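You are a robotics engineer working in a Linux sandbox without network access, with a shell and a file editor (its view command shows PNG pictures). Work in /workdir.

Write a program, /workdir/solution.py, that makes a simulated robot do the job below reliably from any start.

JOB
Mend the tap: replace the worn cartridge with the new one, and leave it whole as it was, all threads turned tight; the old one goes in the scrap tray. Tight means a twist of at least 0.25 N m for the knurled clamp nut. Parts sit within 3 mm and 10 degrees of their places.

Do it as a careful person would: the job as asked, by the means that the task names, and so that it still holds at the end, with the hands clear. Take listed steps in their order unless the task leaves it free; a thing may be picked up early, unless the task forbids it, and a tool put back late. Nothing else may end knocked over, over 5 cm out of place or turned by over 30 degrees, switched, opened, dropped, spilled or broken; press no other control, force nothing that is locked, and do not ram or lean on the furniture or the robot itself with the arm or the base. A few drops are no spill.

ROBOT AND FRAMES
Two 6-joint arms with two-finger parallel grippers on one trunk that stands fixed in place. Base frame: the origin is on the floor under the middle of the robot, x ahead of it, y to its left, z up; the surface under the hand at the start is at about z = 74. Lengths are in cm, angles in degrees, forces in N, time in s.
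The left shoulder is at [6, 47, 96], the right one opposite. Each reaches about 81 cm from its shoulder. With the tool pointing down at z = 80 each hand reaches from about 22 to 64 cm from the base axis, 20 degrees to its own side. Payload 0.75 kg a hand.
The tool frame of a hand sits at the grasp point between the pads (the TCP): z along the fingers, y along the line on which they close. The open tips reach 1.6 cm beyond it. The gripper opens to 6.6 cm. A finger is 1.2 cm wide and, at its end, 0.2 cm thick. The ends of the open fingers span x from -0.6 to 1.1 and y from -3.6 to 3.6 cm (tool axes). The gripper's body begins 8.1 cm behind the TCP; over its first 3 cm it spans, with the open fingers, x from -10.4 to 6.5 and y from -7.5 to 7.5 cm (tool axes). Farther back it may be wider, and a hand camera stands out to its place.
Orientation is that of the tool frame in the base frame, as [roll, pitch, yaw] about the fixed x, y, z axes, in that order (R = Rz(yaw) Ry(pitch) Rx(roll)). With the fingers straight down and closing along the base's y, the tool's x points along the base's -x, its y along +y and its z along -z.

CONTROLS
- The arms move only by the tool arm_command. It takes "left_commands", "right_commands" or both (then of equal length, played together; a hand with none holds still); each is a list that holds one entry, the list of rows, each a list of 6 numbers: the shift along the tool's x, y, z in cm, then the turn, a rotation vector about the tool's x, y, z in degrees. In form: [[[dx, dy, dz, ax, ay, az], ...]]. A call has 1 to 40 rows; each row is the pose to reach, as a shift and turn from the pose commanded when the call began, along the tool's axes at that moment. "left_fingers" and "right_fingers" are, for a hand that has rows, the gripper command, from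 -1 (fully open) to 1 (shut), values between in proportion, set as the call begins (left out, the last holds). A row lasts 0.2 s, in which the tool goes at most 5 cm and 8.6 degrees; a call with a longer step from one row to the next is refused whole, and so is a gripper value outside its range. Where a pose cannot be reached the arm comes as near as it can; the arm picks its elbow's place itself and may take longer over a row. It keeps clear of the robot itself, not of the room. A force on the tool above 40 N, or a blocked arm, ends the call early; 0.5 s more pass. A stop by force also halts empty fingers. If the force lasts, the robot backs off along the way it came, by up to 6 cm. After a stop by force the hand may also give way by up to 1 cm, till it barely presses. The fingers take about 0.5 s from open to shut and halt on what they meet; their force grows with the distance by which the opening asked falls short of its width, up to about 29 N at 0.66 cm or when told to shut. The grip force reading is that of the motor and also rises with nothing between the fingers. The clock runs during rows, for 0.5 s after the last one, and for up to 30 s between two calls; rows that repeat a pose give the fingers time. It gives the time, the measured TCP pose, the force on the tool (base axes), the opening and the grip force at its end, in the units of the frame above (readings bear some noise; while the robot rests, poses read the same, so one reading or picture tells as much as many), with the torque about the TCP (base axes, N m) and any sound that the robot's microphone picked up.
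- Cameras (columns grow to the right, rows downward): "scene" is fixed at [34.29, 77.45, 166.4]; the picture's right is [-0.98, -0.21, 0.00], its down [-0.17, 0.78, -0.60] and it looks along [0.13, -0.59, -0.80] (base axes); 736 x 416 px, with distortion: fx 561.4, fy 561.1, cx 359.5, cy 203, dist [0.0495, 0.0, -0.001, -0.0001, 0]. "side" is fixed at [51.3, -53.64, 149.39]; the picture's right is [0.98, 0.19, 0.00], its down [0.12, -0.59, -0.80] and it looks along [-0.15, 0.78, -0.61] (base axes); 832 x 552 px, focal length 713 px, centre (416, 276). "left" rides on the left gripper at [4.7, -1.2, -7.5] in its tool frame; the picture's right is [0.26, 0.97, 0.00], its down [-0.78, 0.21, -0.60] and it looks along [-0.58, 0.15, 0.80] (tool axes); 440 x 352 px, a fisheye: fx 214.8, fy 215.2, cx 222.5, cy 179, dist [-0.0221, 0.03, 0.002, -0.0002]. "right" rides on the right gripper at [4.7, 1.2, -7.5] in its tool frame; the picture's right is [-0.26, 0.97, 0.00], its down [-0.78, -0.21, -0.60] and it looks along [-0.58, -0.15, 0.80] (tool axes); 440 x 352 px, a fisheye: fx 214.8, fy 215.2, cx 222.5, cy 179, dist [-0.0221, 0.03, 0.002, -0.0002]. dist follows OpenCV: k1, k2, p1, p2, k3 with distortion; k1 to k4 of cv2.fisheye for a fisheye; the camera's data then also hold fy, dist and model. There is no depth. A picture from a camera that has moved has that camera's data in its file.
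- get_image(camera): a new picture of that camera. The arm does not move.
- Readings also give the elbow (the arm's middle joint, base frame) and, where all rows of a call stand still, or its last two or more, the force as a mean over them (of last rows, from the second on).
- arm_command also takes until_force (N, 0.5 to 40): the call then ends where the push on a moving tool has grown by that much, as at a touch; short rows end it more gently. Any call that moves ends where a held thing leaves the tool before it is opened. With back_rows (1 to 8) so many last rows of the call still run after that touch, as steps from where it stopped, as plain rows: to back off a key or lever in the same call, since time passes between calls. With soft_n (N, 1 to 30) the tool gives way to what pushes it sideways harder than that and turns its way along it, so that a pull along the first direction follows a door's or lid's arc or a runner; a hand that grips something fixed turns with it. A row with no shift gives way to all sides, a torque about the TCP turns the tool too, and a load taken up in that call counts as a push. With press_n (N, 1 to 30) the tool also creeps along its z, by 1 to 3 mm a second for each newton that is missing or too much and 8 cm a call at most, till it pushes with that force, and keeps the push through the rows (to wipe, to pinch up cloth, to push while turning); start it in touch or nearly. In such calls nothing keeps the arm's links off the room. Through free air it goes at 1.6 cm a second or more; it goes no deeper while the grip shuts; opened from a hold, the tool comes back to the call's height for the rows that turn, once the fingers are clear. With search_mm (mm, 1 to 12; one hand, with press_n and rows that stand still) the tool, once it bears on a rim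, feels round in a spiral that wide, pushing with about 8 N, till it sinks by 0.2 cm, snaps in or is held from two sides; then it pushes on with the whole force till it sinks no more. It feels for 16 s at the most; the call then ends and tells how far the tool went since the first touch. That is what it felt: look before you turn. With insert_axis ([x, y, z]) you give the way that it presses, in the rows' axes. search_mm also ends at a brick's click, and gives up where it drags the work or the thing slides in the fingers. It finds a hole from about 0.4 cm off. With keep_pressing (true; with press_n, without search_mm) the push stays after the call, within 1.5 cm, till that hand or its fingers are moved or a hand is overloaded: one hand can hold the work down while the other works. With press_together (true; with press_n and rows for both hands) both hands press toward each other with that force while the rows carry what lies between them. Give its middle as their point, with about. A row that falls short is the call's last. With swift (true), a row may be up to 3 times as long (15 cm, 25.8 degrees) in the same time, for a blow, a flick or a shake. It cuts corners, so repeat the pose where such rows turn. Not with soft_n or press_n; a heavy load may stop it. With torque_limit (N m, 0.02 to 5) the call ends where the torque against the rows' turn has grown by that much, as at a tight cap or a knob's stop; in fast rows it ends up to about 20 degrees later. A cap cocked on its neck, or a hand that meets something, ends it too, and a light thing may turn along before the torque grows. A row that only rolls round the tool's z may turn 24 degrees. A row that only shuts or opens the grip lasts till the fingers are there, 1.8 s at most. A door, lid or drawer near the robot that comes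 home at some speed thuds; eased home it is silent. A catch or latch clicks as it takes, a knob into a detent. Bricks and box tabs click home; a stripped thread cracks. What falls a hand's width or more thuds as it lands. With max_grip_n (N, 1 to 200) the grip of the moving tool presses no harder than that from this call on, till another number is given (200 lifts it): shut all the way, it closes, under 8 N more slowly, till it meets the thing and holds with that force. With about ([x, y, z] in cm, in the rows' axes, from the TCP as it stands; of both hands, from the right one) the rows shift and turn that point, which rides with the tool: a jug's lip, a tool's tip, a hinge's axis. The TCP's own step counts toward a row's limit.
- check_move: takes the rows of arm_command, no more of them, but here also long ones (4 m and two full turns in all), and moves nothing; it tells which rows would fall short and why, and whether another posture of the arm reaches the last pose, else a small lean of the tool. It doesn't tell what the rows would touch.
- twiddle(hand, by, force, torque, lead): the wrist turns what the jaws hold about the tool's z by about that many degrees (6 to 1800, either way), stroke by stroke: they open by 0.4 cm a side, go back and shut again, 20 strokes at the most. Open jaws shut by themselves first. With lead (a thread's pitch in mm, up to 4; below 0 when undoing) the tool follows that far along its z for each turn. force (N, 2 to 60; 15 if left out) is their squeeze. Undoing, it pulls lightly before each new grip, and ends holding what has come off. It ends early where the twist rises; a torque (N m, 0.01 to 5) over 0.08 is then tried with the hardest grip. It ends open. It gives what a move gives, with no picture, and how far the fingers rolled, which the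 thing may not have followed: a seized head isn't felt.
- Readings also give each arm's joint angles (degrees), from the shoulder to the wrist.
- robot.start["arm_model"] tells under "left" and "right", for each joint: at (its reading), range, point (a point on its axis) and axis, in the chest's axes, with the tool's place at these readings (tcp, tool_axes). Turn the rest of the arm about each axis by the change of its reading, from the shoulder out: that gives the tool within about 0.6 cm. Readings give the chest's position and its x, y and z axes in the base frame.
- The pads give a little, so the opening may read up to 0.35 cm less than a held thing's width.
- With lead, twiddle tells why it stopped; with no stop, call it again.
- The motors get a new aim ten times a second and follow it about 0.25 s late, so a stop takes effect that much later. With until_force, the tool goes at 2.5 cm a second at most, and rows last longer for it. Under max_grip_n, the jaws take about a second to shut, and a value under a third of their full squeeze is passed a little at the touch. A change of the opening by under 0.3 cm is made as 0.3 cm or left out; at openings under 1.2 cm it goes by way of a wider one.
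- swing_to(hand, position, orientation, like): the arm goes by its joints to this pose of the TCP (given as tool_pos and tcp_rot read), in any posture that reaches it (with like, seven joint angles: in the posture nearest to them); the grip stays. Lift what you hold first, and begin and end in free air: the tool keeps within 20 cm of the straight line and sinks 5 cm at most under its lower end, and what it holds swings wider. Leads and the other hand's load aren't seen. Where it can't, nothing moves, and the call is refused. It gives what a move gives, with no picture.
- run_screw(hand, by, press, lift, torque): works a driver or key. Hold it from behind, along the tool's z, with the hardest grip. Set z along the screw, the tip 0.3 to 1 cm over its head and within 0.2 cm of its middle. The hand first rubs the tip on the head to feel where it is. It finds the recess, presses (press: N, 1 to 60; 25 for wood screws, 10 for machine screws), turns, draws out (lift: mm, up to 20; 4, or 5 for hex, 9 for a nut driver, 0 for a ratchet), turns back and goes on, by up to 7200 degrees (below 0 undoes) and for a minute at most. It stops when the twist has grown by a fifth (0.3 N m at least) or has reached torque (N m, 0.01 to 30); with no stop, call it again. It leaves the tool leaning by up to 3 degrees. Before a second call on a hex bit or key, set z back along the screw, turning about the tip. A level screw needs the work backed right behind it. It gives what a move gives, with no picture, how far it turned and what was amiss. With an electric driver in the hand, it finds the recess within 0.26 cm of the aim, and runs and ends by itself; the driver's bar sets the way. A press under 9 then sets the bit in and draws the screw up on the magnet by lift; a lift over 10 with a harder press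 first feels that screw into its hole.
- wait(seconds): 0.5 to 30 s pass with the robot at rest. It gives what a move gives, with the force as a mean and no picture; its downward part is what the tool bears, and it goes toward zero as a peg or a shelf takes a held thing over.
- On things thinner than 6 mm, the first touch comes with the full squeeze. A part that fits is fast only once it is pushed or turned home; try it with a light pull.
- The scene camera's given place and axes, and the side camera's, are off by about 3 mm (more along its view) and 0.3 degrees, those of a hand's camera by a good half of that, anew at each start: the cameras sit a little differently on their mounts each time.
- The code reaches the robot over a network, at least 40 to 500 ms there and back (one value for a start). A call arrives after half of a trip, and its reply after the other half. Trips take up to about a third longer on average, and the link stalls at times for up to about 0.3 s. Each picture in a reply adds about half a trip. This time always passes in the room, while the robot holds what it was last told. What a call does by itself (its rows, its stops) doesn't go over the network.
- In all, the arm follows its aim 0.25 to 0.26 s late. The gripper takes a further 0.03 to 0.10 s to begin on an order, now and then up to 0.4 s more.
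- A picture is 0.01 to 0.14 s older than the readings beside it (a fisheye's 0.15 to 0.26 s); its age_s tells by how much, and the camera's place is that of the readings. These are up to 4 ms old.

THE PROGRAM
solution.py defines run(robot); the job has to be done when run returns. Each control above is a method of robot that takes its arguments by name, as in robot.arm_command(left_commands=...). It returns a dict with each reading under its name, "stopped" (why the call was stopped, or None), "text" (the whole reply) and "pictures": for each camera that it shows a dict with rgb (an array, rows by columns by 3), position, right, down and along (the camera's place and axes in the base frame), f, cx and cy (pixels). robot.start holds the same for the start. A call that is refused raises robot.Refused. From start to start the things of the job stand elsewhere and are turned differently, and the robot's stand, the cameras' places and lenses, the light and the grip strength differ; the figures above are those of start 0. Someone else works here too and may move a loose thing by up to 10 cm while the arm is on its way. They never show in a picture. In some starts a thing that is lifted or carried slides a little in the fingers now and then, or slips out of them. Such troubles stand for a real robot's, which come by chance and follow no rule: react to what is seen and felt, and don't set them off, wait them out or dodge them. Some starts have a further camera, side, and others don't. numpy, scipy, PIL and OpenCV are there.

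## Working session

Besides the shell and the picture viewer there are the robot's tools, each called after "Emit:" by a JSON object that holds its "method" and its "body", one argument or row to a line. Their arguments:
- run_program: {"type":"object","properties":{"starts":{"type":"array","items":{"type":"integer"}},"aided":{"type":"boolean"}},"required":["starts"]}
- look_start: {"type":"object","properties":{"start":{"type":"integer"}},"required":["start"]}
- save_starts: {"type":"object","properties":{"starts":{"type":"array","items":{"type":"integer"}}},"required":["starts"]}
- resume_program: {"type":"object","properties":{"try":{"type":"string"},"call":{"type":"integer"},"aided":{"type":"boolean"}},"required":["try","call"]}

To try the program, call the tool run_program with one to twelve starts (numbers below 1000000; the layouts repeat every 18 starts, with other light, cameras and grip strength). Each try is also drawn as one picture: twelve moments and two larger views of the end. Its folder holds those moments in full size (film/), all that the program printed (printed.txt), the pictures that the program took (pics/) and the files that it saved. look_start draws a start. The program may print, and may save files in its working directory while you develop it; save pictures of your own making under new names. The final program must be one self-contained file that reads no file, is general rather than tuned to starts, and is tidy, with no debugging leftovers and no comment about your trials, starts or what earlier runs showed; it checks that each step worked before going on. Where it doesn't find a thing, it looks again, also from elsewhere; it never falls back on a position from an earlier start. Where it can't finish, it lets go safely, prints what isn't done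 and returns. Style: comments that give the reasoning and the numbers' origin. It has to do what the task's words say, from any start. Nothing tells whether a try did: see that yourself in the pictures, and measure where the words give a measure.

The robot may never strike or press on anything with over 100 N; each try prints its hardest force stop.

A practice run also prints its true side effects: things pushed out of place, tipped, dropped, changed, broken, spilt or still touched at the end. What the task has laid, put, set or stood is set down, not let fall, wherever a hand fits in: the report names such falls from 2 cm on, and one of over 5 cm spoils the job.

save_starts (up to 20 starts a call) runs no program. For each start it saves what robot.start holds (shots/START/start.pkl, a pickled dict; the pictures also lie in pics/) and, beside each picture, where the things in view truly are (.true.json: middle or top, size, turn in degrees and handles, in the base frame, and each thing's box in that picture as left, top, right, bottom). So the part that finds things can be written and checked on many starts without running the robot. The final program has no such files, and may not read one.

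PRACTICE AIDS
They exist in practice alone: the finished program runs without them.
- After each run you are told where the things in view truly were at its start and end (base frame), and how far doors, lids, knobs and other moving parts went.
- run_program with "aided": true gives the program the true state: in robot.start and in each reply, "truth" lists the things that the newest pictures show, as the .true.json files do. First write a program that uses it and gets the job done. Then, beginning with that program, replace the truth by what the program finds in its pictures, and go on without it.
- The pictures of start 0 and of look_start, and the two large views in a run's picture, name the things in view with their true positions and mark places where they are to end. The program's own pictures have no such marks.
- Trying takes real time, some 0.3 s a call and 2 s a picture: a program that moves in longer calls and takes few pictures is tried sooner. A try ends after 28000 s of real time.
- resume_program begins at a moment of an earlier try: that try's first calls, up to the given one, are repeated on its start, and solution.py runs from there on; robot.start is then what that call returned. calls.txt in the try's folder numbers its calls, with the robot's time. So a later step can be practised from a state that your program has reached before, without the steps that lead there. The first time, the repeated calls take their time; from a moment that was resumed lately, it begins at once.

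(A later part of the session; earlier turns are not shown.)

Emit:
{"method": "run_program", "body": {
  "starts": [0,1,2,4,5,6,7,8,9,10,11,12],
  "aided": true
}}

```text
start 0: the program ran to its end; ended at 378 s after 151 calls; force stops 0; side effects: none; picture: runs/044_start0/film.png
truly, at the start (base frame, cm): new cartridge middle [35.6, -4.1, 77.6], turned 40.0 degrees; chrome shroud middle [49.0, 25.0, 87.0], turned -90.0 degrees; tap lever middle [52.6, 25.0, 90.2], turned -90.0 degrees; mixer scrap top [37.2, 12.4, 74.4], turned -74.0 degrees; scrap tray middle [37.2, 12.4, 75.2], turned -74.0 degrees
truly, at the end (base frame, cm): new cartridge middle [35.6, -4.1, 77.6], turned 40.0 degrees; pressure ring middle [49.1, 25.0, 87.1], turned -92.0 degrees; knurled clamp nut middle [48.6, 25.2, 89.3], turned 66.0 degrees; chrome shroud middle [46.6, 48.1, 75.9], turned -152.0 degrees; tap lever middle [34.7, 44.2, 75.3], turned 70.0 degrees; worn cartridge middle [48.9, 25.0, 87.0], turned -90.0 degrees; mixer scrap top [37.2, 12.4, 74.4], turned -74.0 degrees
DROP lever in stand_aside lever from [46. 30. 93.]
the lever slipped; trying again
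FOUND lever [37.4 42.8 75.1] upright T [34.7, 44.2] y70 t0 z74.0
DROP clamp nut in stand_aside clamp from [47. 25. 93.]
the clamp nut slipped; trying again
the clamp nut is not on the tap; trying again
FOUND clamp nut [48.3 24.9 75. ] upright T [48.6, 25.2] y66 t27 z86.9
Stopped: the clamp nut was not found.  Not done: taking off the clamp nut, taking off the pressure ring, scrap

start 1: the program ran to its end; ended at 1026 s after 543 calls; force stops 0; side effects: none; picture: runs/044_start1/film.png
truly, at the start (base frame, cm): new cartridge middle [45.5, 9.1, 77.6], turned -112.0 degrees; chrome shroud middle [54.0, 20.0, 87.0], turned -90.0 degrees; tap lever middle [57.6, 20.0, 90.2], turned -90.0 degrees; mixer scrap top [46.9, -8.2, 74.4], turned -70.0 degrees; scrap tray middle [46.9, -8.2, 75.2], turned -70.0 degrees
truly, at the end (base frame, cm): new cartridge middle [53.9, 20.0, 86.9], turned -87.0 degrees; chrome shroud middle [54.0, 20.0, 87.0], turned -92.0 degrees; tap lever middle [57.5, 20.0, 90.2], turned -90.0 degrees; worn cartridge middle [47.4, -7.6, 78.0], turned 140.0 degrees; mixer scrap top [46.9, -8.2, 74.4], turned -70.0 degrees
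DROP lever in stand_aside lever from [52. 28. 94.]
the lever slipped; trying again
FOUND lever [36.9 60.9 75. ] upright T [38.5, 63.7] y-38 t0 z74.0
DROP new cartridge in put_on new from [49. 15. 90.]
the new cartridge slipped; trying again
the new cartridge is not on the tap; trying again
FOUND new cartridge [42.5 29.9 75.8] lies T [41.5, 30.0] y-114 t90 z73.1
FOUND new cartridge [40.4 28.6 77. ] upright T [40.0, 28.2] y48 t0 z74.0
the pressure ring is not between the fingers; trying again
FOUND pressure ring [39.7 43.5 74.3] upright T [39.2, 43.4] y-150 t0 z74.0
The tap is mended, and the worn cartridge is in the scrap tray.

start 2: the program ran to its end; ended at 831 s after 466 calls; force stops 0; side effects: none; picture: runs/044_start2/film.png
truly, at the start (base frame, cm): new cartridge middle [37.0, 0.7, 77.6], turned 47.0 degrees; chrome shroud middle [49.0, 25.0, 87.0], turned -90.0 degrees; tap lever middle [52.6, 25.0, 90.2], turned -90.0 degrees; mixer scrap top [47.9, -2.5, 74.4], turned 76.0 degrees; scrap tray middle [47.9, -2.5, 75.2], turned 76.0 degrees
truly, at the end (base frame, cm): new cartridge middle [40.2, 23.2, 75.7], turned 34.0 degrees; pressure ring middle [30.1, 46.9, 74.5], turned -156.0 degrees; knurled clamp nut middle [32.0, 36.9, 75.3], turned -88.0 degrees; chrome shroud middle [40.3, 53.1, 75.9], turned -144.0 degrees; tap lever middle [43.4, 42.9, 75.3], turned -92.0 degrees; worn cartridge middle [48.4, -2.0, 78.0], turned 130.0 degrees; mixer scrap top [47.9, -2.5, 74.4], turned 76.0 degrees
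DROP new cartridge in put_on new from [42. 12. 90.]
the new cartridge slipped; trying again
FOUND new cartridge [40.4 23.2 75.7] lies T [40.2, 23.2] y34 t90 z73.7
something was in the way to the new cartridge; trying again
FOUND new cartridge [40.5 23.2 75.7] lies T [40.2, 23.2] y34 t90 z73.7
something was in the way to the new cartridge; trying again
FOUND new cartridge [40.5 23.2 75.8] lies T [40.2, 23.2] y34 t90 z73.7
something was in the way to the new cartridge; trying again
FOUND new cartridge [40.5 23.2 75.7] lies T [40.2, 23.2] y34 t90 z73.7
something was in the way to the new cartridge; trying again
FOUND new cartridge [40.4 23.2 75.8] lies T [40.2, 23.2] y34 t90 z73.7
something was in the way to the new cartridge; trying again
FOUND new cartridge [40.5 23.2 75.7] lies T [40.2, 23.2] y34 t90 z73.7
something was in the way to the new cartridge; trying again
FOUND new cartridge [40.5 23.2 75.7] lies T [40.2, 23.2] y34 t90 z73.7
something was in the way to the new cartridge; trying again
Stopped: the new cartridge could not be handled.  Not done: fitting the new cartridge, fitting the pressure ri

start 4: the program ran to its end; ended at 298 s after 125 calls; force stops 0; side effects: none; picture: runs/044_start4/film.png
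truly, at the start (base frame, cm): new cartridge middle [39.7, -3.1, 77.6], turned 104.0 degrees; chrome shroud middle [49.0, 15.0, 87.0], turned -90.0 degrees; tap lever middle [52.6, 15.0, 90.2], turned -90.0 degrees; mixer scrap top [52.0, -6.2, 74.4], turned 140.0 degrees; scrap tray middle [52.0, -6.2, 75.2], turned 140.0 degrees
truly, at the end (base frame, cm): new cartridge middle [39.7, -3.1, 77.6], turned 104.0 degrees; knurled clamp nut middle [49.0, 15.0, 86.8], turned -90.0 degrees; chrome shroud middle [36.9, 37.1, 76.8], turned 152.0 degrees; tap lever middle [43.8, 33.4, 75.3], turned -69.0 degrees; worn cartridge middle [48.9, 15.0, 86.9], turned -90.0 degrees; mixer scrap top [52.0, -6.2, 74.4], turned 140.0 degrees
DROP shroud in stand_aside shroud from [48. 17. 94.]
the shroud slipped; trying again
FOUND shroud [46.4 23.1 75.6] upright T [36.9, 37.1] y152 t90 z73.0
Stopped: the shroud was not found.  Not done: taking off the shroud, taking off the clamp nut, taking off the

start 5: the program ran to its end; ended at 951 s after 565 calls; force stops 0; side effects: none; picture: runs/044_start5/film.png
truly, at the start (base frame, cm): new cartridge middle [58.1, -3.1, 77.6], turned 28.0 degrees; chrome shroud middle [49.0, 15.0, 87.0], turned -90.0 degrees; tap lever middle [52.6, 15.0, 90.2], turned -90.0 degrees; mixer scrap top [52.5, -20.4, 74.4], turned -103.0 degrees; scrap tray middle [52.5, -20.4, 75.2], turned -103.0 degrees
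truly, at the end (base frame, cm): new cartridge middle [48.8, 15.1, 87.0], turned -90.0 degrees; pressure ring middle [48.9, 15.1, 87.1], turned -89.0 degrees; knurled clamp nut middle [20.5, 35.2, 75.3], turned -162.0 degrees; chrome shroud middle [35.9, 40.1, 75.9], turned -147.0 degrees; tap lever middle [45.2, 32.2, 75.3], turned -90.0 degrees; worn cartridge middle [53.0, -19.8, 78.0], turned 133.0 degrees; mixer scrap top [52.5, -20.4, 74.4], turned -103.0 degrees
DROP shroud in set_down shroud from [38. 39. 91.]
the shroud slipped; trying again
FOUND shroud [38.5 35.5 75.6] upright T [38.2, 35.6] y-154 t0 z74.0
FOUND shroud [36.2 40.1 75.6] upright T [35.9, 40.1] y-147 t0 z74.0
DROP clamp nut in put_on clamp from [31. 30. 89.]
the clamp nut slipped; trying again
FOUND clamp nut [20.9 35.1 75.1] inverted T [20.5, 35.2] y-162 t180 z74.0
something was in the way to the clamp nut; trying again
FOUND clamp nut [20.9 35.2 75.1] inverted T [20.5, 35.2] y-162 t180 z74.0
something was in the way to the clamp nut; trying again
FOUND clamp nut [20.9 35.1 75.1] inverted T [20.5, 35.2] y-162 t180 z74.0
something was in the way to the clamp nut; trying again
FOUND clamp nut [20.9 35.1 75.1] inverted T [20.5, 35.2] y-162 t180 z74.0
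something was in the way to the clamp nut; trying again
FOUND clamp nut [20.9 35.1 75.1] inverted T [20.5, 35.2] y-162 t180 z74.0
something was in the way to the clamp nut; trying again
FOUND clamp nut [20.9 35.1 75.1] inverted T [20.5, 35.2] y-162 t180 z74.0
something was in the way to the clamp nut; trying again
FOUND clamp nut [20.9 35.1 75.1] inverted T [20.5, 35.2] y-162 t180 z74.0
something was in the way to the clamp nut; trying again
Stopped: the clamp nut could not be handled.  Not done: fitting the clamp nut, fitting the shroud, fitting the

start 6: the program ran to its end; ended at 478 s after 244 calls; force stops 0; side effects: none; picture: runs/044_start6/film.png
truly, at the start (base frame, cm): new cartridge middle [54.3, 4.8, 77.6], turned -84.0 degrees; chrome shroud middle [49.0, 25.0, 87.0], turned -90.0 degrees; tap lever middle [52.6, 25.0, 90.2], turned -90.0 degrees; mixer scrap top [45.3, -6.5, 74.4], turned -152.0 degrees; scrap tray middle [45.3, -6.5, 75.2], turned -152.0 degrees
truly, at the end (base frame, cm): new cartridge middle [54.3, 4.8, 77.6], turned -84.0 degrees; knurled clamp nut middle [49.0, 25.0, 87.4], turned 122.0 degrees; chrome shroud middle [36.3, 46.0, 75.9], turned -155.0 degrees; tap lever middle [48.5, 42.0, 75.3], turned -91.0 degrees; worn cartridge middle [48.8, 25.0, 87.0], turned -90.0 degrees; mixer scrap top [45.3, -6.5, 74.4], turned -152.0 degrees
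DROP lever in set_down lever from [45. 42. 92.]
the lever slipped; trying again
FOUND lever [45.  41.8 75.1] upright T [48.5, 42.0] y-91 t0 z74.0
DROP clamp nut in stand_aside clamp from [48. 25. 92.]
the clamp nut slipped; trying again
the clamp nut was not gripped; trying again
the clamp nut was not gripped; trying again
the clamp nut was not gripped; trying again
the clamp nut was not gripped; trying again
the clamp nut was not gripped; trying again
the clamp nut was not gripped; trying again
the clamp nut was not gripped; trying again
Stopped: the clamp nut could not be handled.  Not done: taking off the clamp nut, taking off the pressure ring

start 7: the program crashed; ended at 577 s after 244 calls; force stops 0; side effects: mixer worn is still touched; picture: runs/044_start7/film.png
truly, at the start (base frame, cm): new cartridge middle [47.9, -4.9, 77.6], turned -100.0 degrees; chrome shroud middle [49.0, 15.0, 87.0], turned -90.0 degrees; tap lever middle [52.6, 15.0, 90.2], turned -90.0 degrees; mixer scrap top [51.0, -17.6, 74.4], turned -101.0 degrees; scrap tray middle [51.0, -17.6, 75.2], turned -101.0 degrees
truly, at the end (base frame, cm): new cartridge middle [47.9, -4.9, 77.6], turned -100.0 degrees; pressure ring middle [33.8, 28.0, 74.5], turned -156.0 degrees; knurled clamp nut middle [33.9, 38.0, 75.3], turned -130.0 degrees; chrome shroud middle [42.4, 33.7, 75.9], turned -163.0 degrees; tap lever middle [34.9, 5.4, 75.3], turned -23.0 degrees; worn cartridge middle [48.4, 15.3, 90.1], turned -90.0 degrees; mixer scrap top [51.0, -17.6, 74.4], turned -101.0 degrees; leaflet middle [80.3, 11.0, 87.3], turned -103.0 degrees; scrap tray middle [51.0, -17.6, 75.2], turned -101.0 degrees
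DROP lever in stand_aside lever from [45. 32. 93.]
the lever slipped; trying again
FOUND lever [40.  33.6 75.1] inverted T [36.6, 35.2] y-119 t180 z74.0
FOUND lever [33.8  2.5 75.1] upright T [34.9, 5.4] y-23 t0 z74.0
DROP clamp nut in stand_aside clamp from [48. 16. 92.]
the clamp nut slipped; trying again
Stopped: there is no room for the worn cartridge.  Not done: scrapping the worn cartridge, finding the notch, 
Traceback (most recent call last):
  File "solution.py", line 2166, in run
    try: _run(Spy(robot))
         ~~~~^^^^^^^^^^^^
  File "solution.py", line 1984, in run
    job.leave()
    ~~~~~~~~~^^
  File "solution.py", line 2081, in g
    try: return f(self,*a,**k)
                ~^^^^^^^^^^^^^
  File "solution.py", line 1970, in leave
    act()
    ~~~^^
  File "solution.py", line 740, in let_go
    self.press(3, 6.0)
    ~~~~~~~~~~^^^^^^^^
  File "solution.py", line 2116, in press
    c=CALLS[-1]; print('    press',force,'up' if way[2]>0 else '',k or '','%.0fs'%(self.robot.last['time_s']-t0),'d',c['p']+self.shift-p0,'F',c['F'],'| anchored d',self.read_p-c['p'],'F',self.force,'foot',self.load()[0] if self.part else '','w',self.width)
                                                                                                                                                                                                             ~~~~~~~~~^^
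  File "solution.py", line 568, in load
    return self.p + self.R @ self.grasp[0], self.R @ self.grasp[1]
                             ~~~~~~~~~~^^^
TypeError: 'NoneType' object is not subscriptable

start 8: the program ran to its end; ended at 948 s after 515 calls; force stops 0; side effects: none; picture: runs/044_start8/film.png
truly, at the start (base frame, cm): new cartridge middle [35.1, -2.9, 77.6], turned -114.0 degrees; chrome shroud middle [49.0, 15.0, 87.0], turned -90.0 degrees; tap lever middle [52.6, 15.0, 90.2], turned -90.0 degrees; mixer scrap top [63.5, -9.2, 74.4], turned -120.0 degrees
truly, at the end (base frame, cm): new cartridge middle [48.9, 15.0, 86.9], turned -91.0 degrees; chrome shroud middle [49.0, 15.0, 87.0], turned -89.0 degrees; tap lever middle [52.6, 15.0, 90.2], turned -90.0 degrees; worn cartridge middle [63.5, -8.8, 78.0], turned 162.0 degrees; mixer scrap top [63.5, -9.2, 74.4], turned -120.0 degrees
DROP pressure ring in stand_aside pressure from [49. 16. 92.]
the pressure ring slipped; trying again
DROP new cartridge in put_on new from [35. -1. 83.]
the new cartridge slipped; trying again
FOUND new cartridge [37.7 11.  75.8] lies T [36.9, 10.7] y-132 t90 z73.1
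FOUND new cartridge [36.   6.2 77. ] upright T [35.5, 5.5] y151 t0 z74.0
The tap is mended, and the worn cartridge is in the scrap tray.

start 9: the program ran to its end; ended at 933 s after 502 calls; force stops 1, the hardest at 40 N; side effects: none; picture: runs/044_start9/film.png
truly, at the start (base frame, cm): new cartridge middle [46.9, -19.4, 77.6], turned -151.0 degrees; chrome shroud middle [49.0, 15.0, 87.0], turned -90.0 degrees; tap lever middle [52.6, 15.0, 90.2], turned -90.0 degrees; mixer scrap top [49.6, -5.9, 74.4], turned 120.0 degrees; scrap tray middle [49.6, -5.9, 75.2], turned 120.0 degrees
truly, at the end (base frame, cm): new cartridge middle [48.9, 15.0, 86.9], turned -94.0 degrees; chrome shroud middle [49.0, 15.0, 87.0], turned -88.0 degrees; tap lever middle [52.5, 14.9, 90.2], turned -91.0 degrees; worn cartridge middle [49.7, -5.6, 78.0], turned 144.0 degrees; mixer scrap top [49.6, -5.9, 74.4], turned 120.0 degrees
DROP shroud in set_down shroud from [38. 40. 86.]
the shroud slipped; trying again
FOUND shroud [38.2 39.  75.6] upright T [37.8, 39.4] y-157 t0 z74.0
FOUND shroud [36.1 39.6 75.6] upright T [35.7, 40.0] y-157 t0 z74.0
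DROP clamp nut in stand_aside clamp from [49. 15. 94.]
the clamp nut slipped; trying again
the clamp nut was not gripped; trying again
The tap is mended, and the worn cartridge is in the scrap tray.

start 10: the program ran to its end; ended at 622 s after 278 calls; force stops 0; side effects: none; picture: runs/044_start10/film.png
truly, at the start (base frame, cm): new cartridge middle [55.1, -5.8, 77.6], turned -132.0 degrees; chrome shroud middle [49.0, 15.0, 87.0], turned -90.0 degrees; tap lever middle [52.6, 15.0, 90.2], turned -90.0 degrees; mixer scrap top [54.4, -19.0, 74.4], turned -94.0 degrees; scrap tray middle [54.4, -19.0, 75.2], turned -94.0 degrees
truly, at the end (base frame, cm): new cartridge middle [55.1, -5.8, 77.6], turned -132.0 degrees; pressure ring middle [30.1, 35.3, 74.5], turned -170.0 degrees; knurled clamp nut middle [33.9, 25.2, 75.3], turned -97.0 degrees; chrome shroud middle [40.4, 43.1, 75.9], turned -150.0 degrees; tap lever middle [43.8, 33.1, 75.3], turned -90.0 degrees; worn cartridge middle [50.5, 43.2, 77.6], turned 69.0 degrees; mixer scrap top [54.4, -19.0, 74.4], turned -94.0 degrees
DROP worn cartridge in scrap worn from [41. -0. 90.]
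the worn cartridge slipped; trying again
FOUND worn cartridge [36.  -5.  75.8] lies T [35.6, -6.2] y138 t90 z73.5
FOUND worn cartridge [38.  -1.6 77. ] upright T [38.1, -2.5] y17 t0 z74.0
FOUND worn cartridge [50.1 43.8 77.1] upright T [50.5, 43.2] y69 t0 z74.0
Stopped: the worn cartridge is, or has to go, out of reach.  Not done: scrapping the worn cartridge, finding t

start 11: the program ran to its end; ended at 633 s after 355 calls; force stops 1, the hardest at 50 N; side effects: none; picture: runs/044_start11/film.png
truly, at the start (base frame, cm): new cartridge middle [58.3, 11.7, 77.6], turned -111.0 degrees; chrome shroud middle [49.0, 25.0, 87.0], turned -90.0 degrees; tap lever middle [52.6, 25.0, 90.2], turned -90.0 degrees; mixer scrap top [47.0, -2.1, 74.4], turned -79.0 degrees; scrap tray middle [47.0, -2.1, 75.2], turned -79.0 degrees
truly, at the end (base frame, cm): new cartridge middle [58.3, 11.7, 77.6], turned -111.0 degrees; knurled clamp nut middle [49.0, 25.0, 87.4], turned 81.0 degrees; chrome shroud middle [41.8, 42.5, 75.9], turned -161.0 degrees; tap lever middle [35.6, 5.6, 75.3], turned -31.0 degrees; worn cartridge middle [48.9, 25.0, 87.0], turned -90.0 degrees; mixer scrap top [47.0, -2.1, 74.4], turned -79.0 degrees
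the lever slipped; trying again
FOUND lever [43.1 44.  75.1] inverted T [46.4, 43.8] y76 t180 z74.0
DROP lever in turn_over lever from [40. 31. 95.]
the lever slipped; trying again
FOUND lever [35.1 26.1 75.1] inverted T [38.0, 24.9] y61 t180 z74.0
FOUND lever [42.7 41.9 75.1] inverted T [46.0, 42.6] y91 t180 z74.0
FOUND lever [33.8  2.1 75.1] upright T [35.6, 5.6] y-31 t0 z74.0
the clamp nut slipped; trying again
the clamp nut was not gripped; trying again
the clamp nut was not gripped; trying again
the clamp nut was not gripped; trying again
the clamp nut was not gripped; trying again
the clamp nut was not gripped; trying again
the clamp nut was not gripped; trying again
the clamp nut was not gripped; trying again
Stopped: the clamp nut could not be handled.  Not done: taking off the clamp nut, taking off the pressure ring

start 12: the program ran to its end; ended at 402 s after 195 calls; force stops 0; side effects: none; picture: runs/044_start12/film.png
truly, at the start (base frame, cm): new cartridge middle [35.8, -1.0, 77.6], turned 3.0 degrees; chrome shroud middle [49.0, 25.0, 87.0], turned -90.0 degrees; tap lever middle [52.6, 25.0, 90.2], turned -90.0 degrees; mixer scrap top [53.5, 7.1, 74.4], turned -39.0 degrees; scrap tray middle [53.5, 7.1, 75.2], turned -39.0 degrees
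truly, at the end (base frame, cm): new cartridge middle [35.8, -1.0, 77.6], turned 3.0 degrees; pressure ring middle [48.6, 25.2, 88.9], turned -91.0 degrees; knurled clamp nut middle [35.0, 34.4, 75.3], turned -112.0 degrees; chrome shroud middle [40.6, 53.1, 75.9], turned -143.0 degrees; tap lever middle [44.2, 42.8, 75.3], turned -89.0 degrees; worn cartridge middle [48.8, 25.0, 87.0], turned -90.0 degrees; mixer scrap top [53.5, 7.1, 74.4], turned -39.0 degrees
DROP clamp nut in set_down clamp from [35. 34. 79.]
DROP pressure ring in stand_aside pressure from [48. 25. 94.]
the pressure ring slipped; trying again
the pressure ring was not gripped; trying again
the pressure ring is not on the tap; trying again
FOUND pressure ring [48.4 24.8 74.4] upright T [48.6, 25.2] y-91 t33 z87.1
Stopped: the pressure ring was not found.  Not done: taking off the pressure ring, scrapping the worn cartridg
```

```bash
cd /workdir; for s in 11 6; do echo == $s; grep -n "" runs/044_start$s/trace.txt | sed -n '/take_off clamp/,$p' | cut -c1-200 | head -50; done
```

```text
== 11
86:> take_off clamp nut n 174 t 335 wall 336
87:    fit 31 clamp nu q 0.74 [49.05 24.48 85.61] d [-0.03 -0.03  0.11] tilt 0.1 yaw -0.0 T [49.0, 25.0] y-90 t0 z85.5
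88:    roll 320.0 -> 319.5 Mz -0.12 p [49.07 24.43 87.77] F [-1.5  1.6  6.9] w 4.9
89:    roll 320.0 -> 319.5 Mz 0.0 p [49.01 24.52 87.54] F [ 0.8 -0.2  6.5] w 4.9
90:    roll 320.0 -> 319.7 Mz -0.09 p [49.02 24.45 87.61] F [ 0.8 -0.5 -0.5] w 4.9
91:    roll 320.0 -> 319.8 Mz -0.05 p [49.   24.51 87.65] F [-0.5  0.3  4.2] w 4.83
92:    roll 320.0 -> 319.3 Mz -0.06 p [49.   24.53 87.68] F [0.9 0.2 3.2] w 4.83
93:    press 8 up  3s d [-0.36  0.16  0.86] F [ 1.7 -0.4 -5.2] | anchored d [ 0.   -0.01  0.02] F [ 2.5 -1.6 -2.1] foot [48.66 24.66 86.98] w 4.83
94:    press 30 up  3s d [-0.3   0.14  4.73] F [ 0.   0.3 -4.2] | anchored d [-0.03  0.01  0.03] F [ 2.8 -0.7 -0.3] foot [48.28 24.83 91.74] w 4.83
95:> stand_aside clamp nut n 208 t 409 wall 403
96:   STOP 209 stopped in row 4 (left hand): the held thing left the tool
97:the clamp nut slipped; trying again
98:> recover clamp nut n 209 t 411 wall 405
99:> take_off clamp nut n 211 t 413 wall 406
100:    fit 33 clamp nu q 0.80 [49.04 24.55 86.06] d [-0.02  0.06 -0.14] tilt 0.3 yaw 0.0 T [49.0, 25.0] y64 t0 z86.1
101:   STOP 225 stopped in row 7 (left hand): the held thing left the tool
102:    roll 320.0 -> 134.6 Mz 0.0 p [50.19 28.24 87.79] F [2.7 0.  0.2] w 0.0
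103:the clamp nut was not gripped; trying again
104:> recover clamp nut n 228 t 438 wall 426
105:> take_off clamp nut n 230 t 441 wall 428
106:    fit 35 clamp nu q 0.75 [49.05 24.46 86.18] d [ 0.01 -0.08 -0.02] tilt 0.3 yaw -0.0 T [49.0, 25.0] y83 t0 z86.1
107:   STOP 245 stopped in row 6 (left hand): the held thing left the tool
108:    roll 320.0 -> 114.7 Mz 0.03 p [50.35 27.98 88.23] F [ 1.2 -1.9  1.6] w 0.0
109:the clamp nut was not gripped; trying again
110:> recover clamp nut n 248 t 468 wall 449
111:> take_off clamp nut n 250 t 471 wall 451
112:    fit 37 clamp nu q 0.77 [49.02 24.43 86.25] d [-0.03 -0.05  0.05] tilt 0.3 yaw -0.0 T [49.0, 25.0] y85 t0 z86.1
113:   STOP 265 stopped in row 6 (left hand): the held thing left the tool
114:    roll 320.0 -> 89.3 Mz -0.01 p [50.14 27.79 88.21] F [-1.1  2.  -1.3] w 0.0
115:the clamp nut was not gripped; trying again
116:> recover clamp nut n 268 t 496 wall 472
117:> take_off clamp nut n 270 t 500 wall 475
118:    fit 39 clamp nu q 0.79 [49.06 24.5  86.14] d [ 0.03  0.05 -0.06] tilt 0.3 yaw -0.0 T [49.0, 25.0] y104 t0 z86.1
119:   STOP 286 stopped in row 7 (left hand): the held thing left the tool
120:    roll 320.0 -> 117.8 Mz 0.0 p [50.43 27.97 88.06] F [ 2.6 -1.4  0.6] w 0.0
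121:the clamp nut was not gripped; trying again
122:> recover clamp nut n 289 t 527 wall 497
123:> take_off clamp nut n 291 t 530 wall 499
124:    fit 41 clamp nu q 0.83 [49.03 24.47 86.22] d [-0.02 -0.01  0.02] tilt 0.2 yaw -0.0 T [49.0, 25.0] y128 t0 z86.1
125:   STOP 306 stopped in row 6 (left hand): the held thing left the tool
126:    roll 320.0 -> 107.6 Mz 0.01 p [50.25 27.93 88.19] F [ 1.7 -1.4  0.7] w 0.0
127:the clamp nut was not gripped; trying again
128:> recover clamp nut n 309 t 557 wall 518
129:> take_off clamp nut n 311 t 560 wall 520
130:    fit 43 clamp nu q 0.81 [49.04 24.45 86.24] d [ 0.   -0.02  0.04] tilt 0.1 yaw 0.0 T [49.0, 25.0] y130 t0 z86.1
131:   STOP 326 stopped in row 9 (left hand): the force on the tool passed its limit at 50 N (the readings are from after the stop)
132:    roll 320.0 -> 132.5 Mz -0.07 p [47.78 26.13 88.04] F [-2.7  1.7  4. ] w 3.8
133:the clamp nut was not gripped; trying again
134:> recover clamp nut n 329 t 586 wall 541
135:> take_off clamp nut n 332 t 591 wall 547
== 6
28:> take_off clamp nut n 62 t 136 wall 147
29:    fit 12 clamp nu q 0.77 [49.01 24.94 85.49] d [-0.01  0.01 -0.01] tilt 0.3 yaw -0.0 T [49.0, 25.0] y-90 t0 z85.5
30:    roll 320.0 -> 318.8 Mz -0.07 p [48.97 24.88 87.62] F [-3.2 -0.6  4.3] w 4.82
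31:    roll 320.0 -> 319.0 Mz -0.09 p [48.96 24.9  87.52] F [-3.   0.3  0.9] w 4.9
32:    roll 320.0 -> 319.1 Mz -0.07 p [48.95 24.91 87.6 ] F [ 2.7 -1.5  2.6] w 4.9
33:    roll 320.0 -> 319.0 Mz -0.06 p [48.92 24.97 87.64] F [-1.9  0.2  5.6] w 4.9
34:    roll 320.0 -> 319.3 Mz 0.0 p [48.91 24.99 87.66] F [-2.   0.1 -0.9] w 4.9
35:    press 8 up  4s d [-0.26  0.17  0.9 ] F [ 0.   0.3 -4. ] | anchored d [-0.04  0.   -0.13] F [ 5.5 -2.7 -0.9] foot [48.68 25.13 86.87] w 4.9
36:    press 30 up  4s d [-0.21  0.08  4.96] F [ 0.2 -1.2 -3.1] | anchored d [-0.07  0.03 -0.19] F [ 4.9 -3.1  0. ] foot [48.36 25.26 91.64] w 4.9
37:> stand_aside clamp nut n 97 t 219 wall 221
38:DROP clamp nut in stand_aside clamp from [48. 25. 92.]
39:the clamp nut slipped; trying again
40:> recover clamp nut n 100 t 224 wall 225
41:> take_off clamp nut n 102 t 227 wall 227
42:    fit 14 clamp nu q 0.90 [49.01 24.93 86.09] d [-0.01 -0.01 -0.11] tilt 0.1 yaw -0.0 T [49.0, 25.0] y47 t0 z86.1
43:   STOP 115 stopped in row 7 (left hand): the held thing left the tool
44:    roll 320.0 -> 134.8 Mz -0.02 p [50.22 28.38 88.05] F [-1.5  0.7 -0.6] w 0.0
45:the clamp nut was not gripped; trying again
46:> recover clamp nut n 118 t 255 wall 248
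47:> take_off clamp nut n 120 t 259 wall 251
48:    fit 16 clamp nu q 0.93 [49.   24.92 86.14] d [-0.01 -0.01 -0.06] tilt 0.1 yaw -0.0 T [49.0, 25.0] y61 t0 z86.1
49:   STOP 135 stopped in row 7 (left hand): the held thing left the tool
50:    roll 320.0 -> 93.5 Mz -0.01 p [49.91 28.35 88.1 ] F [-0.9  0.6  0. ] w 0.0
51:the clamp nut was not gripped; trying again
52:> recover clamp nut n 138 t 290 wall 275
53:> take_off clamp nut n 140 t 293 wall 278
54:    fit 18 clamp nu q 0.91 [49.   24.92 86.12] d [-0.    0.   -0.08] tilt 0.1 yaw -0.0 T [49.0, 25.0] y66 t0 z86.1
55:   STOP 155 stopped in row 6 (left hand): the held thing left the tool
56:    roll 320.0 -> 82.9 Mz -0.03 p [50.16 28.11 88.09] F [-1.1  0.6 -0.2] w 0.0
57:the clamp nut was not gripped; trying again
58:> recover clamp nut n 158 t 324 wall 303
59:> take_off clamp nut n 160 t 328 wall 306
60:    fit 20 clamp nu q 0.89 [49.03 24.95 86.03] d [ 0.03  0.03 -0.17] tilt 0.1 yaw 0.0 T [49.0, 25.0] y75 t0 z86.1
61:   STOP 175 stopped in row 7 (left hand): the held thing left the tool
62:    roll 320.0 -> 118.2 Mz -0.01 p [50.33 28.48 88.  ] F [-0.9  0.  -1. ] w 0.0
63:the clamp nut was not gripped; trying again
64:> recover clamp nut n 178 t 360 wall 330
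65:> take_off clamp nut n 180 t 364 wall 333
66:    fit 22 clamp nu q 0.88 [49.01 24.93 86.1 ] d [-0.02 -0.02 -0.1 ] tilt 0.1 yaw -0.0 T [49.0, 25.0] y85 t0 z86.1
67:   STOP 195 stopped in row 6 (left hand): the held thing left the tool
68:    roll 320.0 -> 90.1 Mz -0.02 p [49.55 28.24 88.05] F [-3.5  3.8  0. ] w 0.0
69:the clamp nut was not gripped; trying again
70:> recover clamp nut n 198 t 395 wall 356
71:> take_off clamp nut n 200 t 398 wall 359
72:    fit 24 clamp nu q 0.83 [49.02 24.91 86.06] d [ 0.01 -0.03 -0.14] tilt 0.2 yaw -0.0 T [49.0, 25.0] y102 t0 z86.1
73:   STOP 215 stopped in row 6 (left hand): the held thing left the tool
74:    roll 320.0 -> 86.9 Mz 0.01 p [50.16 28.17 88.07] F [-0.9  1.   1. ] w 0.0
75:the clamp nut was not gripped; trying again
76:> recover clamp nut n 218 t 429 wall 383
77:> take_off clamp nut n 220 t 433 wall 386
```

```bash
cd /workdir && for s in 0 9 7; do echo == $s; grep -n "" runs/044_start$s/trace.txt | sed -n '/DROP clamp/,$p' | cut -c1-200 | head -32; done; echo == 12;  grep -n "" runs/044_start12/trace.txt | sed -n '/DROP press/,$p' | cut -c1-200 | head -30
```

```text
== 0
36:DROP clamp nut in stand_aside clamp from [47. 25. 93.]
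37:the clamp nut slipped; trying again
38:> recover clamp nut n 101 t 234 wall 234
39:> take_off clamp nut n 103 t 237 wall 236
40:    fit 14 clamp nu q 0.44 [48.32 24.98 86.27] d [0.01 0.05 0.07] tilt 0.1 yaw 0.0 T [48.6, 25.2] y66 t27 z86.9
41:    fit 15 clamp nu q 0.40 [48.35 24.97 86.03] d [ 0.04  0.04 -0.17] tilt 0.0 yaw 0.0 T [48.6, 25.2] y66 t27 z86.9
42:    fit 16 clamp nu q 0.40 [47.95 24.67 86.89] d [-0.36 -0.26  0.69] tilt 0.8 yaw -0.0 T [48.6, 25.2] y66 t27 z86.9
43:the clamp nut is not on the tap; trying again
44:> recover clamp nut n 110 t 248 wall 246
45:> retrieve clamp nut n 110 t 248 wall 246
46:> seek clamp nut n 110 t 248 wall 246
47:      look 17 left score 0.73 [-0.18 -1.43 -0.49] [2.64 0.02 0.11]
48:    fit 17 clamp nu q 0.00 [53.62 20.05 74.01] d [ 5.31 -4.88  0.01] tilt 0.1 yaw 0.0 T [48.6, 25.2] y66 t27 z86.9
49:    fit 17 clamp nu-INV q 0.00 [53.18 19.78 73.99] d [ 4.87 -5.15 -0.01] tilt 0.4 yaw 0.0 T [48.6, 25.2] y66 t27 z86.9
50:    lying 17 clamp nu q 0.00 [53.54 23.6  76.47] head 94 T [48.6, 25.2] y66 t27 z86.9
51:    changes [(21, 44), (46, 49), (32, 31), (39, 34), (17, 24), (37, 43), (50, 17), (18, 35)]
52:    fit 18 clamp nu q 0.00 [16.76 41.8  74.  ] d [-4.74 -2.2   0.  ] tilt 0.0 yaw -0.0 T [48.6, 25.2] y66 t27 z86.9
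53:    fit 18 clamp nu-INV q 0.00 [27.34 40.14 74.  ] d [ 5.84 -3.86  0.  ] tilt 0.1 yaw -0.0 T [48.6, 25.2] y66 t27 z86.9
54:    lying 18 clamp nu q 0.00 [16.45 49.98 76.38] head -1 T [48.6, 25.2] y66 t27 z86.9
55:    fit 19 clamp nu q 0.00 [37.94 25.18 74.  ] d [ 5.94 -5.82  0.  ] tilt 0.0 yaw -0.0 T [48.6, 25.2] y66 t27 z86.9
56:    fit 19 clamp nu-INV q 0.00 [37.01 25.29 74.  ] d [ 5.01 -5.71  0.  ] tilt 0.0 yaw 0.0 T [48.6, 25.2] y66 t27 z86.9
57:    lying 19 clamp nu q 0.00 [29.55 24.65 76.36] head 178 T [48.6, 25.2] y66 t27 z86.9
58:    fit 20 clamp nu q 0.00 [44.02 30.85 74.  ] d [ 4.52 -3.15  0.  ] tilt 0.1 yaw 0.0 T [48.6, 25.2] y66 t27 z86.9
59:    fit 20 clamp nu-INV q 0.00 [43.82 30.11 74.  ] d [ 4.32 -3.89  0.  ] tilt 0.1 yaw 0.0 T [48.6, 25.2] y66 t27 z86.9
60:    lying 20 clamp nu q 0.00 [36.5  36.11 76.49] head -3 T [48.6, 25.2] y66 t27 z86.9
61:    fit 21 clamp nu q 0.00 [16.4  18.12 74.  ] d [-1.1  -5.88  0.  ] tilt 0.0 yaw -0.0 T [48.6, 25.2] y66 t27 z86.9
62:    fit 21 clamp nu-INV q 0.00 [11.84 19.91 74.  ] d [-5.66 -4.09  0.  ] tilt 0.0 yaw -0.0 T [48.6, 25.2] y66 t27 z86.9
63:    lying 21 clamp nu q 0.00 [16.99 19.04 76.47] head 169 T [48.6, 25.2] y66 t27 z86.9
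64:    fit 22 clamp nu q 0.00 [51.91 24.77 73.99] d [ 0.06  1.68 -0.01] tilt 0.1 yaw 0.0 T [48.6, 25.2] y66 t27 z86.9
65:    fit 22 clamp nu-INV q 0.00 [51.92 24.88 74.  ] d [ 0.06  1.8  -0.  ] tilt 0.0 yaw -0.0 T [48.6, 25.2] y66 t27 z86.9
66:    lying 22 clamp nu q 0.00 [62.36 24.57 76.45] head 87 T [48.6, 25.2] y66 t27 z86.9
67:    fit 23 clamp nu q 0.00 [57.24  7.72 74.  ] d [ 5.88 -0.62  0.  ] tilt 0.0 yaw -0.0 T [48.6, 25.2] y66 t27 z86.9
== 9
59:DROP clamp nut in stand_aside clamp from [49. 15. 94.]
60:the clamp nut slipped; trying again
61:> recover clamp nut n 125 t 238 wall 254
62:> take_off clamp nut n 127 t 241 wall 255
63:    fit 20 clamp nu q 0.38 [49.51 14.76 86.65] d [ 0.25 -0.04  0.45] tilt 0.3 yaw 0.0 T [49.4, 14.9] y45 t16 z85.6
64:    fit 21 clamp nu q 0.34 [49.44 14.67 86.76] d [ 0.18 -0.14  0.56] tilt 0.3 yaw 0.0 T [49.4, 14.9] y45 t16 z85.6
65:    fit 22 clamp nu q 0.63 [49.87 14.73 86.28] d [ 0.61 -0.07  0.08] tilt 1.6 yaw 0.0 T [49.4, 14.9] y45 t16 z85.6
66:    roll 320.0 -> 319.7 Mz -0.04 p [49.44 14.63 88.27] F [-2.1  1.6  1.4] w 4.88
67:   STOP 148 stopped in row 6 (left hand): the held thing left the tool
68:    roll 320.0 -> 109.7 Mz 0.03 p [51.49 17.82 88.06] F [ 5.5 -3.7  1.5] w 0.0
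69:the clamp nut was not gripped; trying again
70:> recover clamp nut n 151 t 279 wall 293
71:> take_off clamp nut n 153 t 282 wall 295
72:    fit 24 clamp nu q 0.56 [49.47 14.91 85.77] d [-0.22  0.16 -0.43] tilt 0.3 yaw 0.0 T [49.0, 15.0] y-9 t0 z86.1
73:    roll 320.0 -> 319.9 Mz -0.02 p [49.38 14.61 87.8 ] F [-5.2  3.3 -1.2] w 4.88
74:    roll 320.0 -> 319.7 Mz -0.01 p [49.31 14.73 87.73] F [-1.  -0.7  0.5] w 4.91
75:    roll 320.0 -> 319.6 Mz -0.02 p [49.33 14.7  87.79] F [ 2.5 -2.8  1.3] w 4.91
76:    roll 320.0 -> 319.8 Mz 0.01 p [49.31 14.66 87.81] F [ 0.3 -1.9 -0.4] w 4.91
77:    roll 320.0 -> 319.5 Mz -0.02 p [49.31 14.74 87.85] F [ 1.2 -1.4 -0.6] w 4.84
78:    press 8 up  3s d [-0.04  0.3   1.22] F [-2.1  0.1 -3.8] | anchored d [-0.04  0.01 -0.02] F [ 7.  -3.8 -0.3] foot [49.42 15.19 87.3 ] w 4.84
79:    press 30 up  3s d [-0.11 -0.08  4.84] F [ 0.5 -0.3 -4. ] | anchored d [-0.07  0.05 -0.03] F [ 5.6 -3.6  1. ] foot [49.2  15.18 92.1 ] w 4.84
80:> stand_aside clamp nut n 189 t 355 wall 363
81:    fit 26 clamp nu q 0.92 [34.9  28.69 93.61] d [0.15 0.2  0.09] tilt 0.8 yaw -157.3 T [34.5, 29.0] y-15 t1 z93.5
82:    fit 26 clamp nu q 0.91 [34.92 28.71 93.6 ] d [0.16 0.21 0.09] tilt 0.8 yaw -157.3 T [34.5, 29.0] y-15 t1 z93.5
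83:> set_down clamp nut n 193 t 362 wall 373
84:    press 3   5s d [ 0.01 -0.03 -1.66] F [ 1.5 -0.2  1.6] | anchored d [-0.08  0.03 -0.02] F [-0.6  0.1 -0.9] foot [32.08 30.03 74.44] w 4.84
85:    press 3   5s d [ 0.21 -0.04 -0.35] F [-0.1  0.7  4.4] | anchored d [-0.01  0.    0.  ] F [ 1.3 -1.4  4.5] foot [32.3  29.98 74.09] w 4.84
86:    fit 27 clamp nu q 0.98 [32.08 29.61 74.04] d [-0.22 -0.37  0.04] tilt 0.1 yaw -156.6 T [31.6, 30.0] y-15 t0 z74.0
87:> take_off pressure ring n 201 t 379 wall 390
88:    fit 28 pressure q 0.73 [49.21 14.9  86.65] d [-0.33  0.04  0.05] tilt 0.5 yaw -0.0 T [48.9, 15.1] y-56 t1 z86.6
89:    grip left 0 calls 7 w 3.67 j6 90 held [ 0.34 -0.01  1.8 ] F [-1.7  1.7  0.7]
90:    press 30 up  3s d [-0.13  0.06  4.21] F [ 1.2 -1.  -2.5] | anchored d [-0.09  0.02 -0.04] F [ 5.4 -3.9  2.3] foot [49.19 15.02 90.77] w 3.67
== 7
59:DROP clamp nut in stand_aside clamp from [48. 16. 92.]
60:the clamp nut slipped; trying again
61:> recover clamp nut n 160 t 386 wall 376
62:> take_off clamp nut n 162 t 389 wall 378
63:    fit 23 clamp nu q 0.85 [49.15 15.36 86.06] d [ 0.01 -0.   -0.14] tilt 0.2 yaw 0.0 T [49.0, 15.0] y22 t0 z86.1
64:   STOP 175 stopped in row 14 (left hand): the held thing left the tool
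65:    roll 320.0 -> 245.9 Mz 0.0 p [46.73 12.67 87.69] F [-0.6 -1.5  2.2] w 0.0
66:    roll 320.0 -> 318.8 Mz -0.02 p [48.97 15.65 87.63] F [5.2 4.3 3.6] w 4.83
67:    roll 320.0 -> 319.0 Mz -0.04 p [48.96 15.62 87.83] F [6.6 3.8 6.2] w 4.83
68:    roll 320.0 -> 318.8 Mz -0.05 p [48.93 15.6  88.08] F [2.1 7.1 1.4] w 4.83
69:    roll 320.0 -> 318.9 Mz -0.03 p [48.95 15.63 88.19] F [2.7 7.2 1.5] w 4.83
70:    press 8 up  4s d [-0.32 -0.2   1.17] F [ 3.9  4.6 -4.8] | anchored d [-0.04  0.13 -0.14] F [ 5.1 -2.7  0.9] foot [48.77 15.32 87.12] w 4.83
71:    press 30 up  4s d [-0.01  0.02  4.81] F [ 1.4 -0.5 -3.8] | anchored d [-0.06  0.07 -0.15] F [ 5.7 -4.4  0.5] foot [48.66 15.44 91.78] w 4.83
72:> stand_aside clamp nut n 195 t 469 wall 454
73:    fit 25 clamp nu q 0.93 [36.61 36.85 93.47] d [-0.17  0.12 -0.03] tilt 0.5 yaw -136.0 T [36.3, 36.7] y-130 t0 z93.5
74:    fit 25 clamp nu q 0.92 [36.59 36.86 93.49] d [-0.2   0.13 -0.01] tilt 0.9 yaw -136.0 T [36.3, 36.7] y-130 t0 z93.5
75:> set_down clamp nut n 199 t 478 wall 464
76:    press 3   5s d [ 0.01  0.05 -1.73] F [0.2 0.9 0.4] | anchored d [-0.01  0.03 -0.01] F [ 0.9 -0.2 -1.9] foot [34.11 37.98 74.25] w 4.83
77:    fit 26 clamp nu q 0.90 [34.23 38.1  74.01] d [0.12 0.11 0.01] tilt 0.0 yaw -136.4 T [33.9, 38.0] y-130 t0 z74.0
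78:> take_off pressure ring n 205 t 492 wall 478
79:    fit 27 pressure q 0.70 [48.97 15.38 88.11] d [-0.18  0.02  1.51] tilt 0.5 yaw -0.0 T [48.8, 15.0] y-69 t14 z87.6
80:    grip left 0 calls 6 w 3.81 j6 95 held [ 0.22 -0.02  1.49] F [-3.7  3.8 -0.1]
81:    press 30 up  4s d [ 0.05 -0.04  5.11] F [-1.8  1.5 -3.1] | anchored d [-0.11  0.04 -0.23] F [ 6.1 -4.1  1.6] foot [48.94 15.46 92.99] w 3.81
82:> stand_aside pressure ring n 217 t 517 wall 496
83:    fit 28 pressure q 0.52 [36.48 25.98 93.86] d [-0.02  0.03 -0.1 ] tilt 1.0 yaw -87.7 T [36.1, 25.8] y-157 t12 z93.4
84:    fit 28 pressure q 0.61 [36.56 25.99 93.69] d [ 0.06  0.03 -0.28] tilt 3.3 yaw -87.6 T [36.1, 25.8] y-157 t12 z93.4
85:> set_down pressure ring n 219 t 522 wall 502
86:    press 3   5s d [-0.07  0.09 -2.  ] F [ 0.2 -0.9  2.6] | anchored d [-0.01  0.09 -0.06] F [ 2.5 -1.3 -0.9] foot [34.1  28.02 74.25] w 3.81
87:    fit 29 pressure q 0.89 [34.16 28.13 73.99] d [ 0.06  0.11 -0.01] tilt 0.1 yaw -87.9 T [33.8, 28.0] y-156 t0 z74.0
88:> scrap worn cartridge n 225 t 536 wall 513
89:> take_off worn cartridge n 225 t 536 wall 513
90:    fit 30 worn car q 0.71 [49.07 15.29 83.48] d [-0.08 -0.07  0.18] tilt 0.5 yaw -0.0 T [48.8, 15.0] y-90 t1 z83.3
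== 12
47:DROP pressure ring in stand_aside pressure from [48. 25. 94.]
48:the pressure ring slipped; trying again
49:> recover pressure ring n 126 t 258 wall 267
50:> take_off pressure ring n 128 t 261 wall 269
51:    fit 18 pressure q 0.50 [48.09 24.9  87.87] d [-0.36  0.14  0.57] tilt 0.3 yaw 0.0 T [48.6, 25.2] y-93 t33 z87.1
52:    fit 19 pressure q 0.51 [48.23 24.91 88.22] d [-0.21  0.15  0.92] tilt 0.1 yaw 0.0 T [48.6, 25.2] y-93 t33 z87.1
53:    grip left 0 calls 8 w 2.99 j6 86 held None F [-0.3  0.4  7.4]
54:the pressure ring was not gripped; trying again
55:> recover pressure ring n 140 t 278 wall 284
56:> take_off pressure ring n 142 t 281 wall 286
57:    fit 20 pressure q 0.47 [48.42 24.71 86.7 ] d [-0.02 -0.04 -0.6 ] tilt 0.2 yaw 0.0 T [48.6, 25.2] y-91 t33 z87.1
58:    fit 21 pressure q 0.46 [48.5  24.58 87.21] d [ 0.06 -0.18 -0.09] tilt 0.3 yaw 0.0 T [48.6, 25.2] y-91 t33 z87.1
59:    fit 22 pressure q 0.49 [48.09 24.8  88.24] d [-0.35  0.04  0.94] tilt 0.6 yaw -0.0 T [48.6, 25.2] y-91 t33 z87.1
60:the pressure ring is not on the tap; trying again
61:> recover pressure ring n 148 t 286 wall 294
62:> retrieve pressure ring n 148 t 286 wall 294
63:> seek pressure ring n 148 t 286 wall 294
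64:    fit 23 pressure q 0.00 [54.18 25.4  74.  ] d [5.73 0.64 0.  ] tilt 0.3 yaw 0.0 T [48.6, 25.2] y-91 t33 z87.1
65:    changes [(41, 43), (42, 5), (50, 20), (57, 18), (31, -2), (21, 3), (32, 35), (37, 33)]
66:    fit 24 pressure q 0.00 [47.78  6.91 74.  ] d [5.28 1.91 0.  ] tilt 0.0 yaw 0.0 T [48.6, 25.2] y-91 t33 z87.1
67:    fit 25 pressure q 0.38 [48.31 23.28 74.01] d [-2.19  3.28  0.01] tilt 0.0 yaw -0.0 T [48.6, 25.2] y-91 t33 z87.1
68:    fit 26 pressure q 0.42 [56.21 23.61 74.  ] d [-0.79  5.61  0.  ] tilt 0.1 yaw 0.0 T [48.6, 25.2] y-91 t33 z87.1
69:    fit 27 pressure q 0.51 [58.63 22.05 74.  ] d [ 2.42 -1.56 -0.  ] tilt 0.0 yaw 0.0 T [48.6, 25.2] y-91 t33 z87.1
70:      look 28 left score 0.00 [-0.58 -0.3   0.03] [-3.44  0.92  1.6 ]
71:    fit 28 pressure q 0.46 [58.35 21.2  74.  ] d [-0.28 -0.84 -0.  ] tilt 0.1 yaw -0.0 T [48.6, 25.2] y-91 t33 z87.1
72:    fit 29 pressure q 0.00 [35.72 -1.1  73.99] d [ 4.72  1.4  -0.01] tilt 0.1 yaw 0.0 T [48.6, 25.2] y-91 t33 z87.1
73:    fit 30 pressure q 0.52 [52.68 24.5  74.01] d [0.69 1.6  0.01] tilt 0.0 yaw 0.0 T [48.6, 25.2] y-91 t33 z87.1
74:    fit 31 pressure q 0.44 [49.14 16.21 74.  ] d [-2.35  8.05 -0.  ] tilt 0.0 yaw -0.0 T [48.6, 25.2] y-91 t33 z87.1
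75:    fit 32 pressure q 0.00 [53.13 30.25 74.  ] d [ 0.75 -7.75  0.  ] tilt 0.0 yaw -0.0 T [48.6, 25.2] y-91 t33 z87.1
76:    fit 33 pressure q 0.46 [47.83 14.25 74.01] d [ 8.15 -8.15  0.01] tilt 0.1 yaw 0.0 T [48.6, 25.2] y-91 t33 z87.1
```

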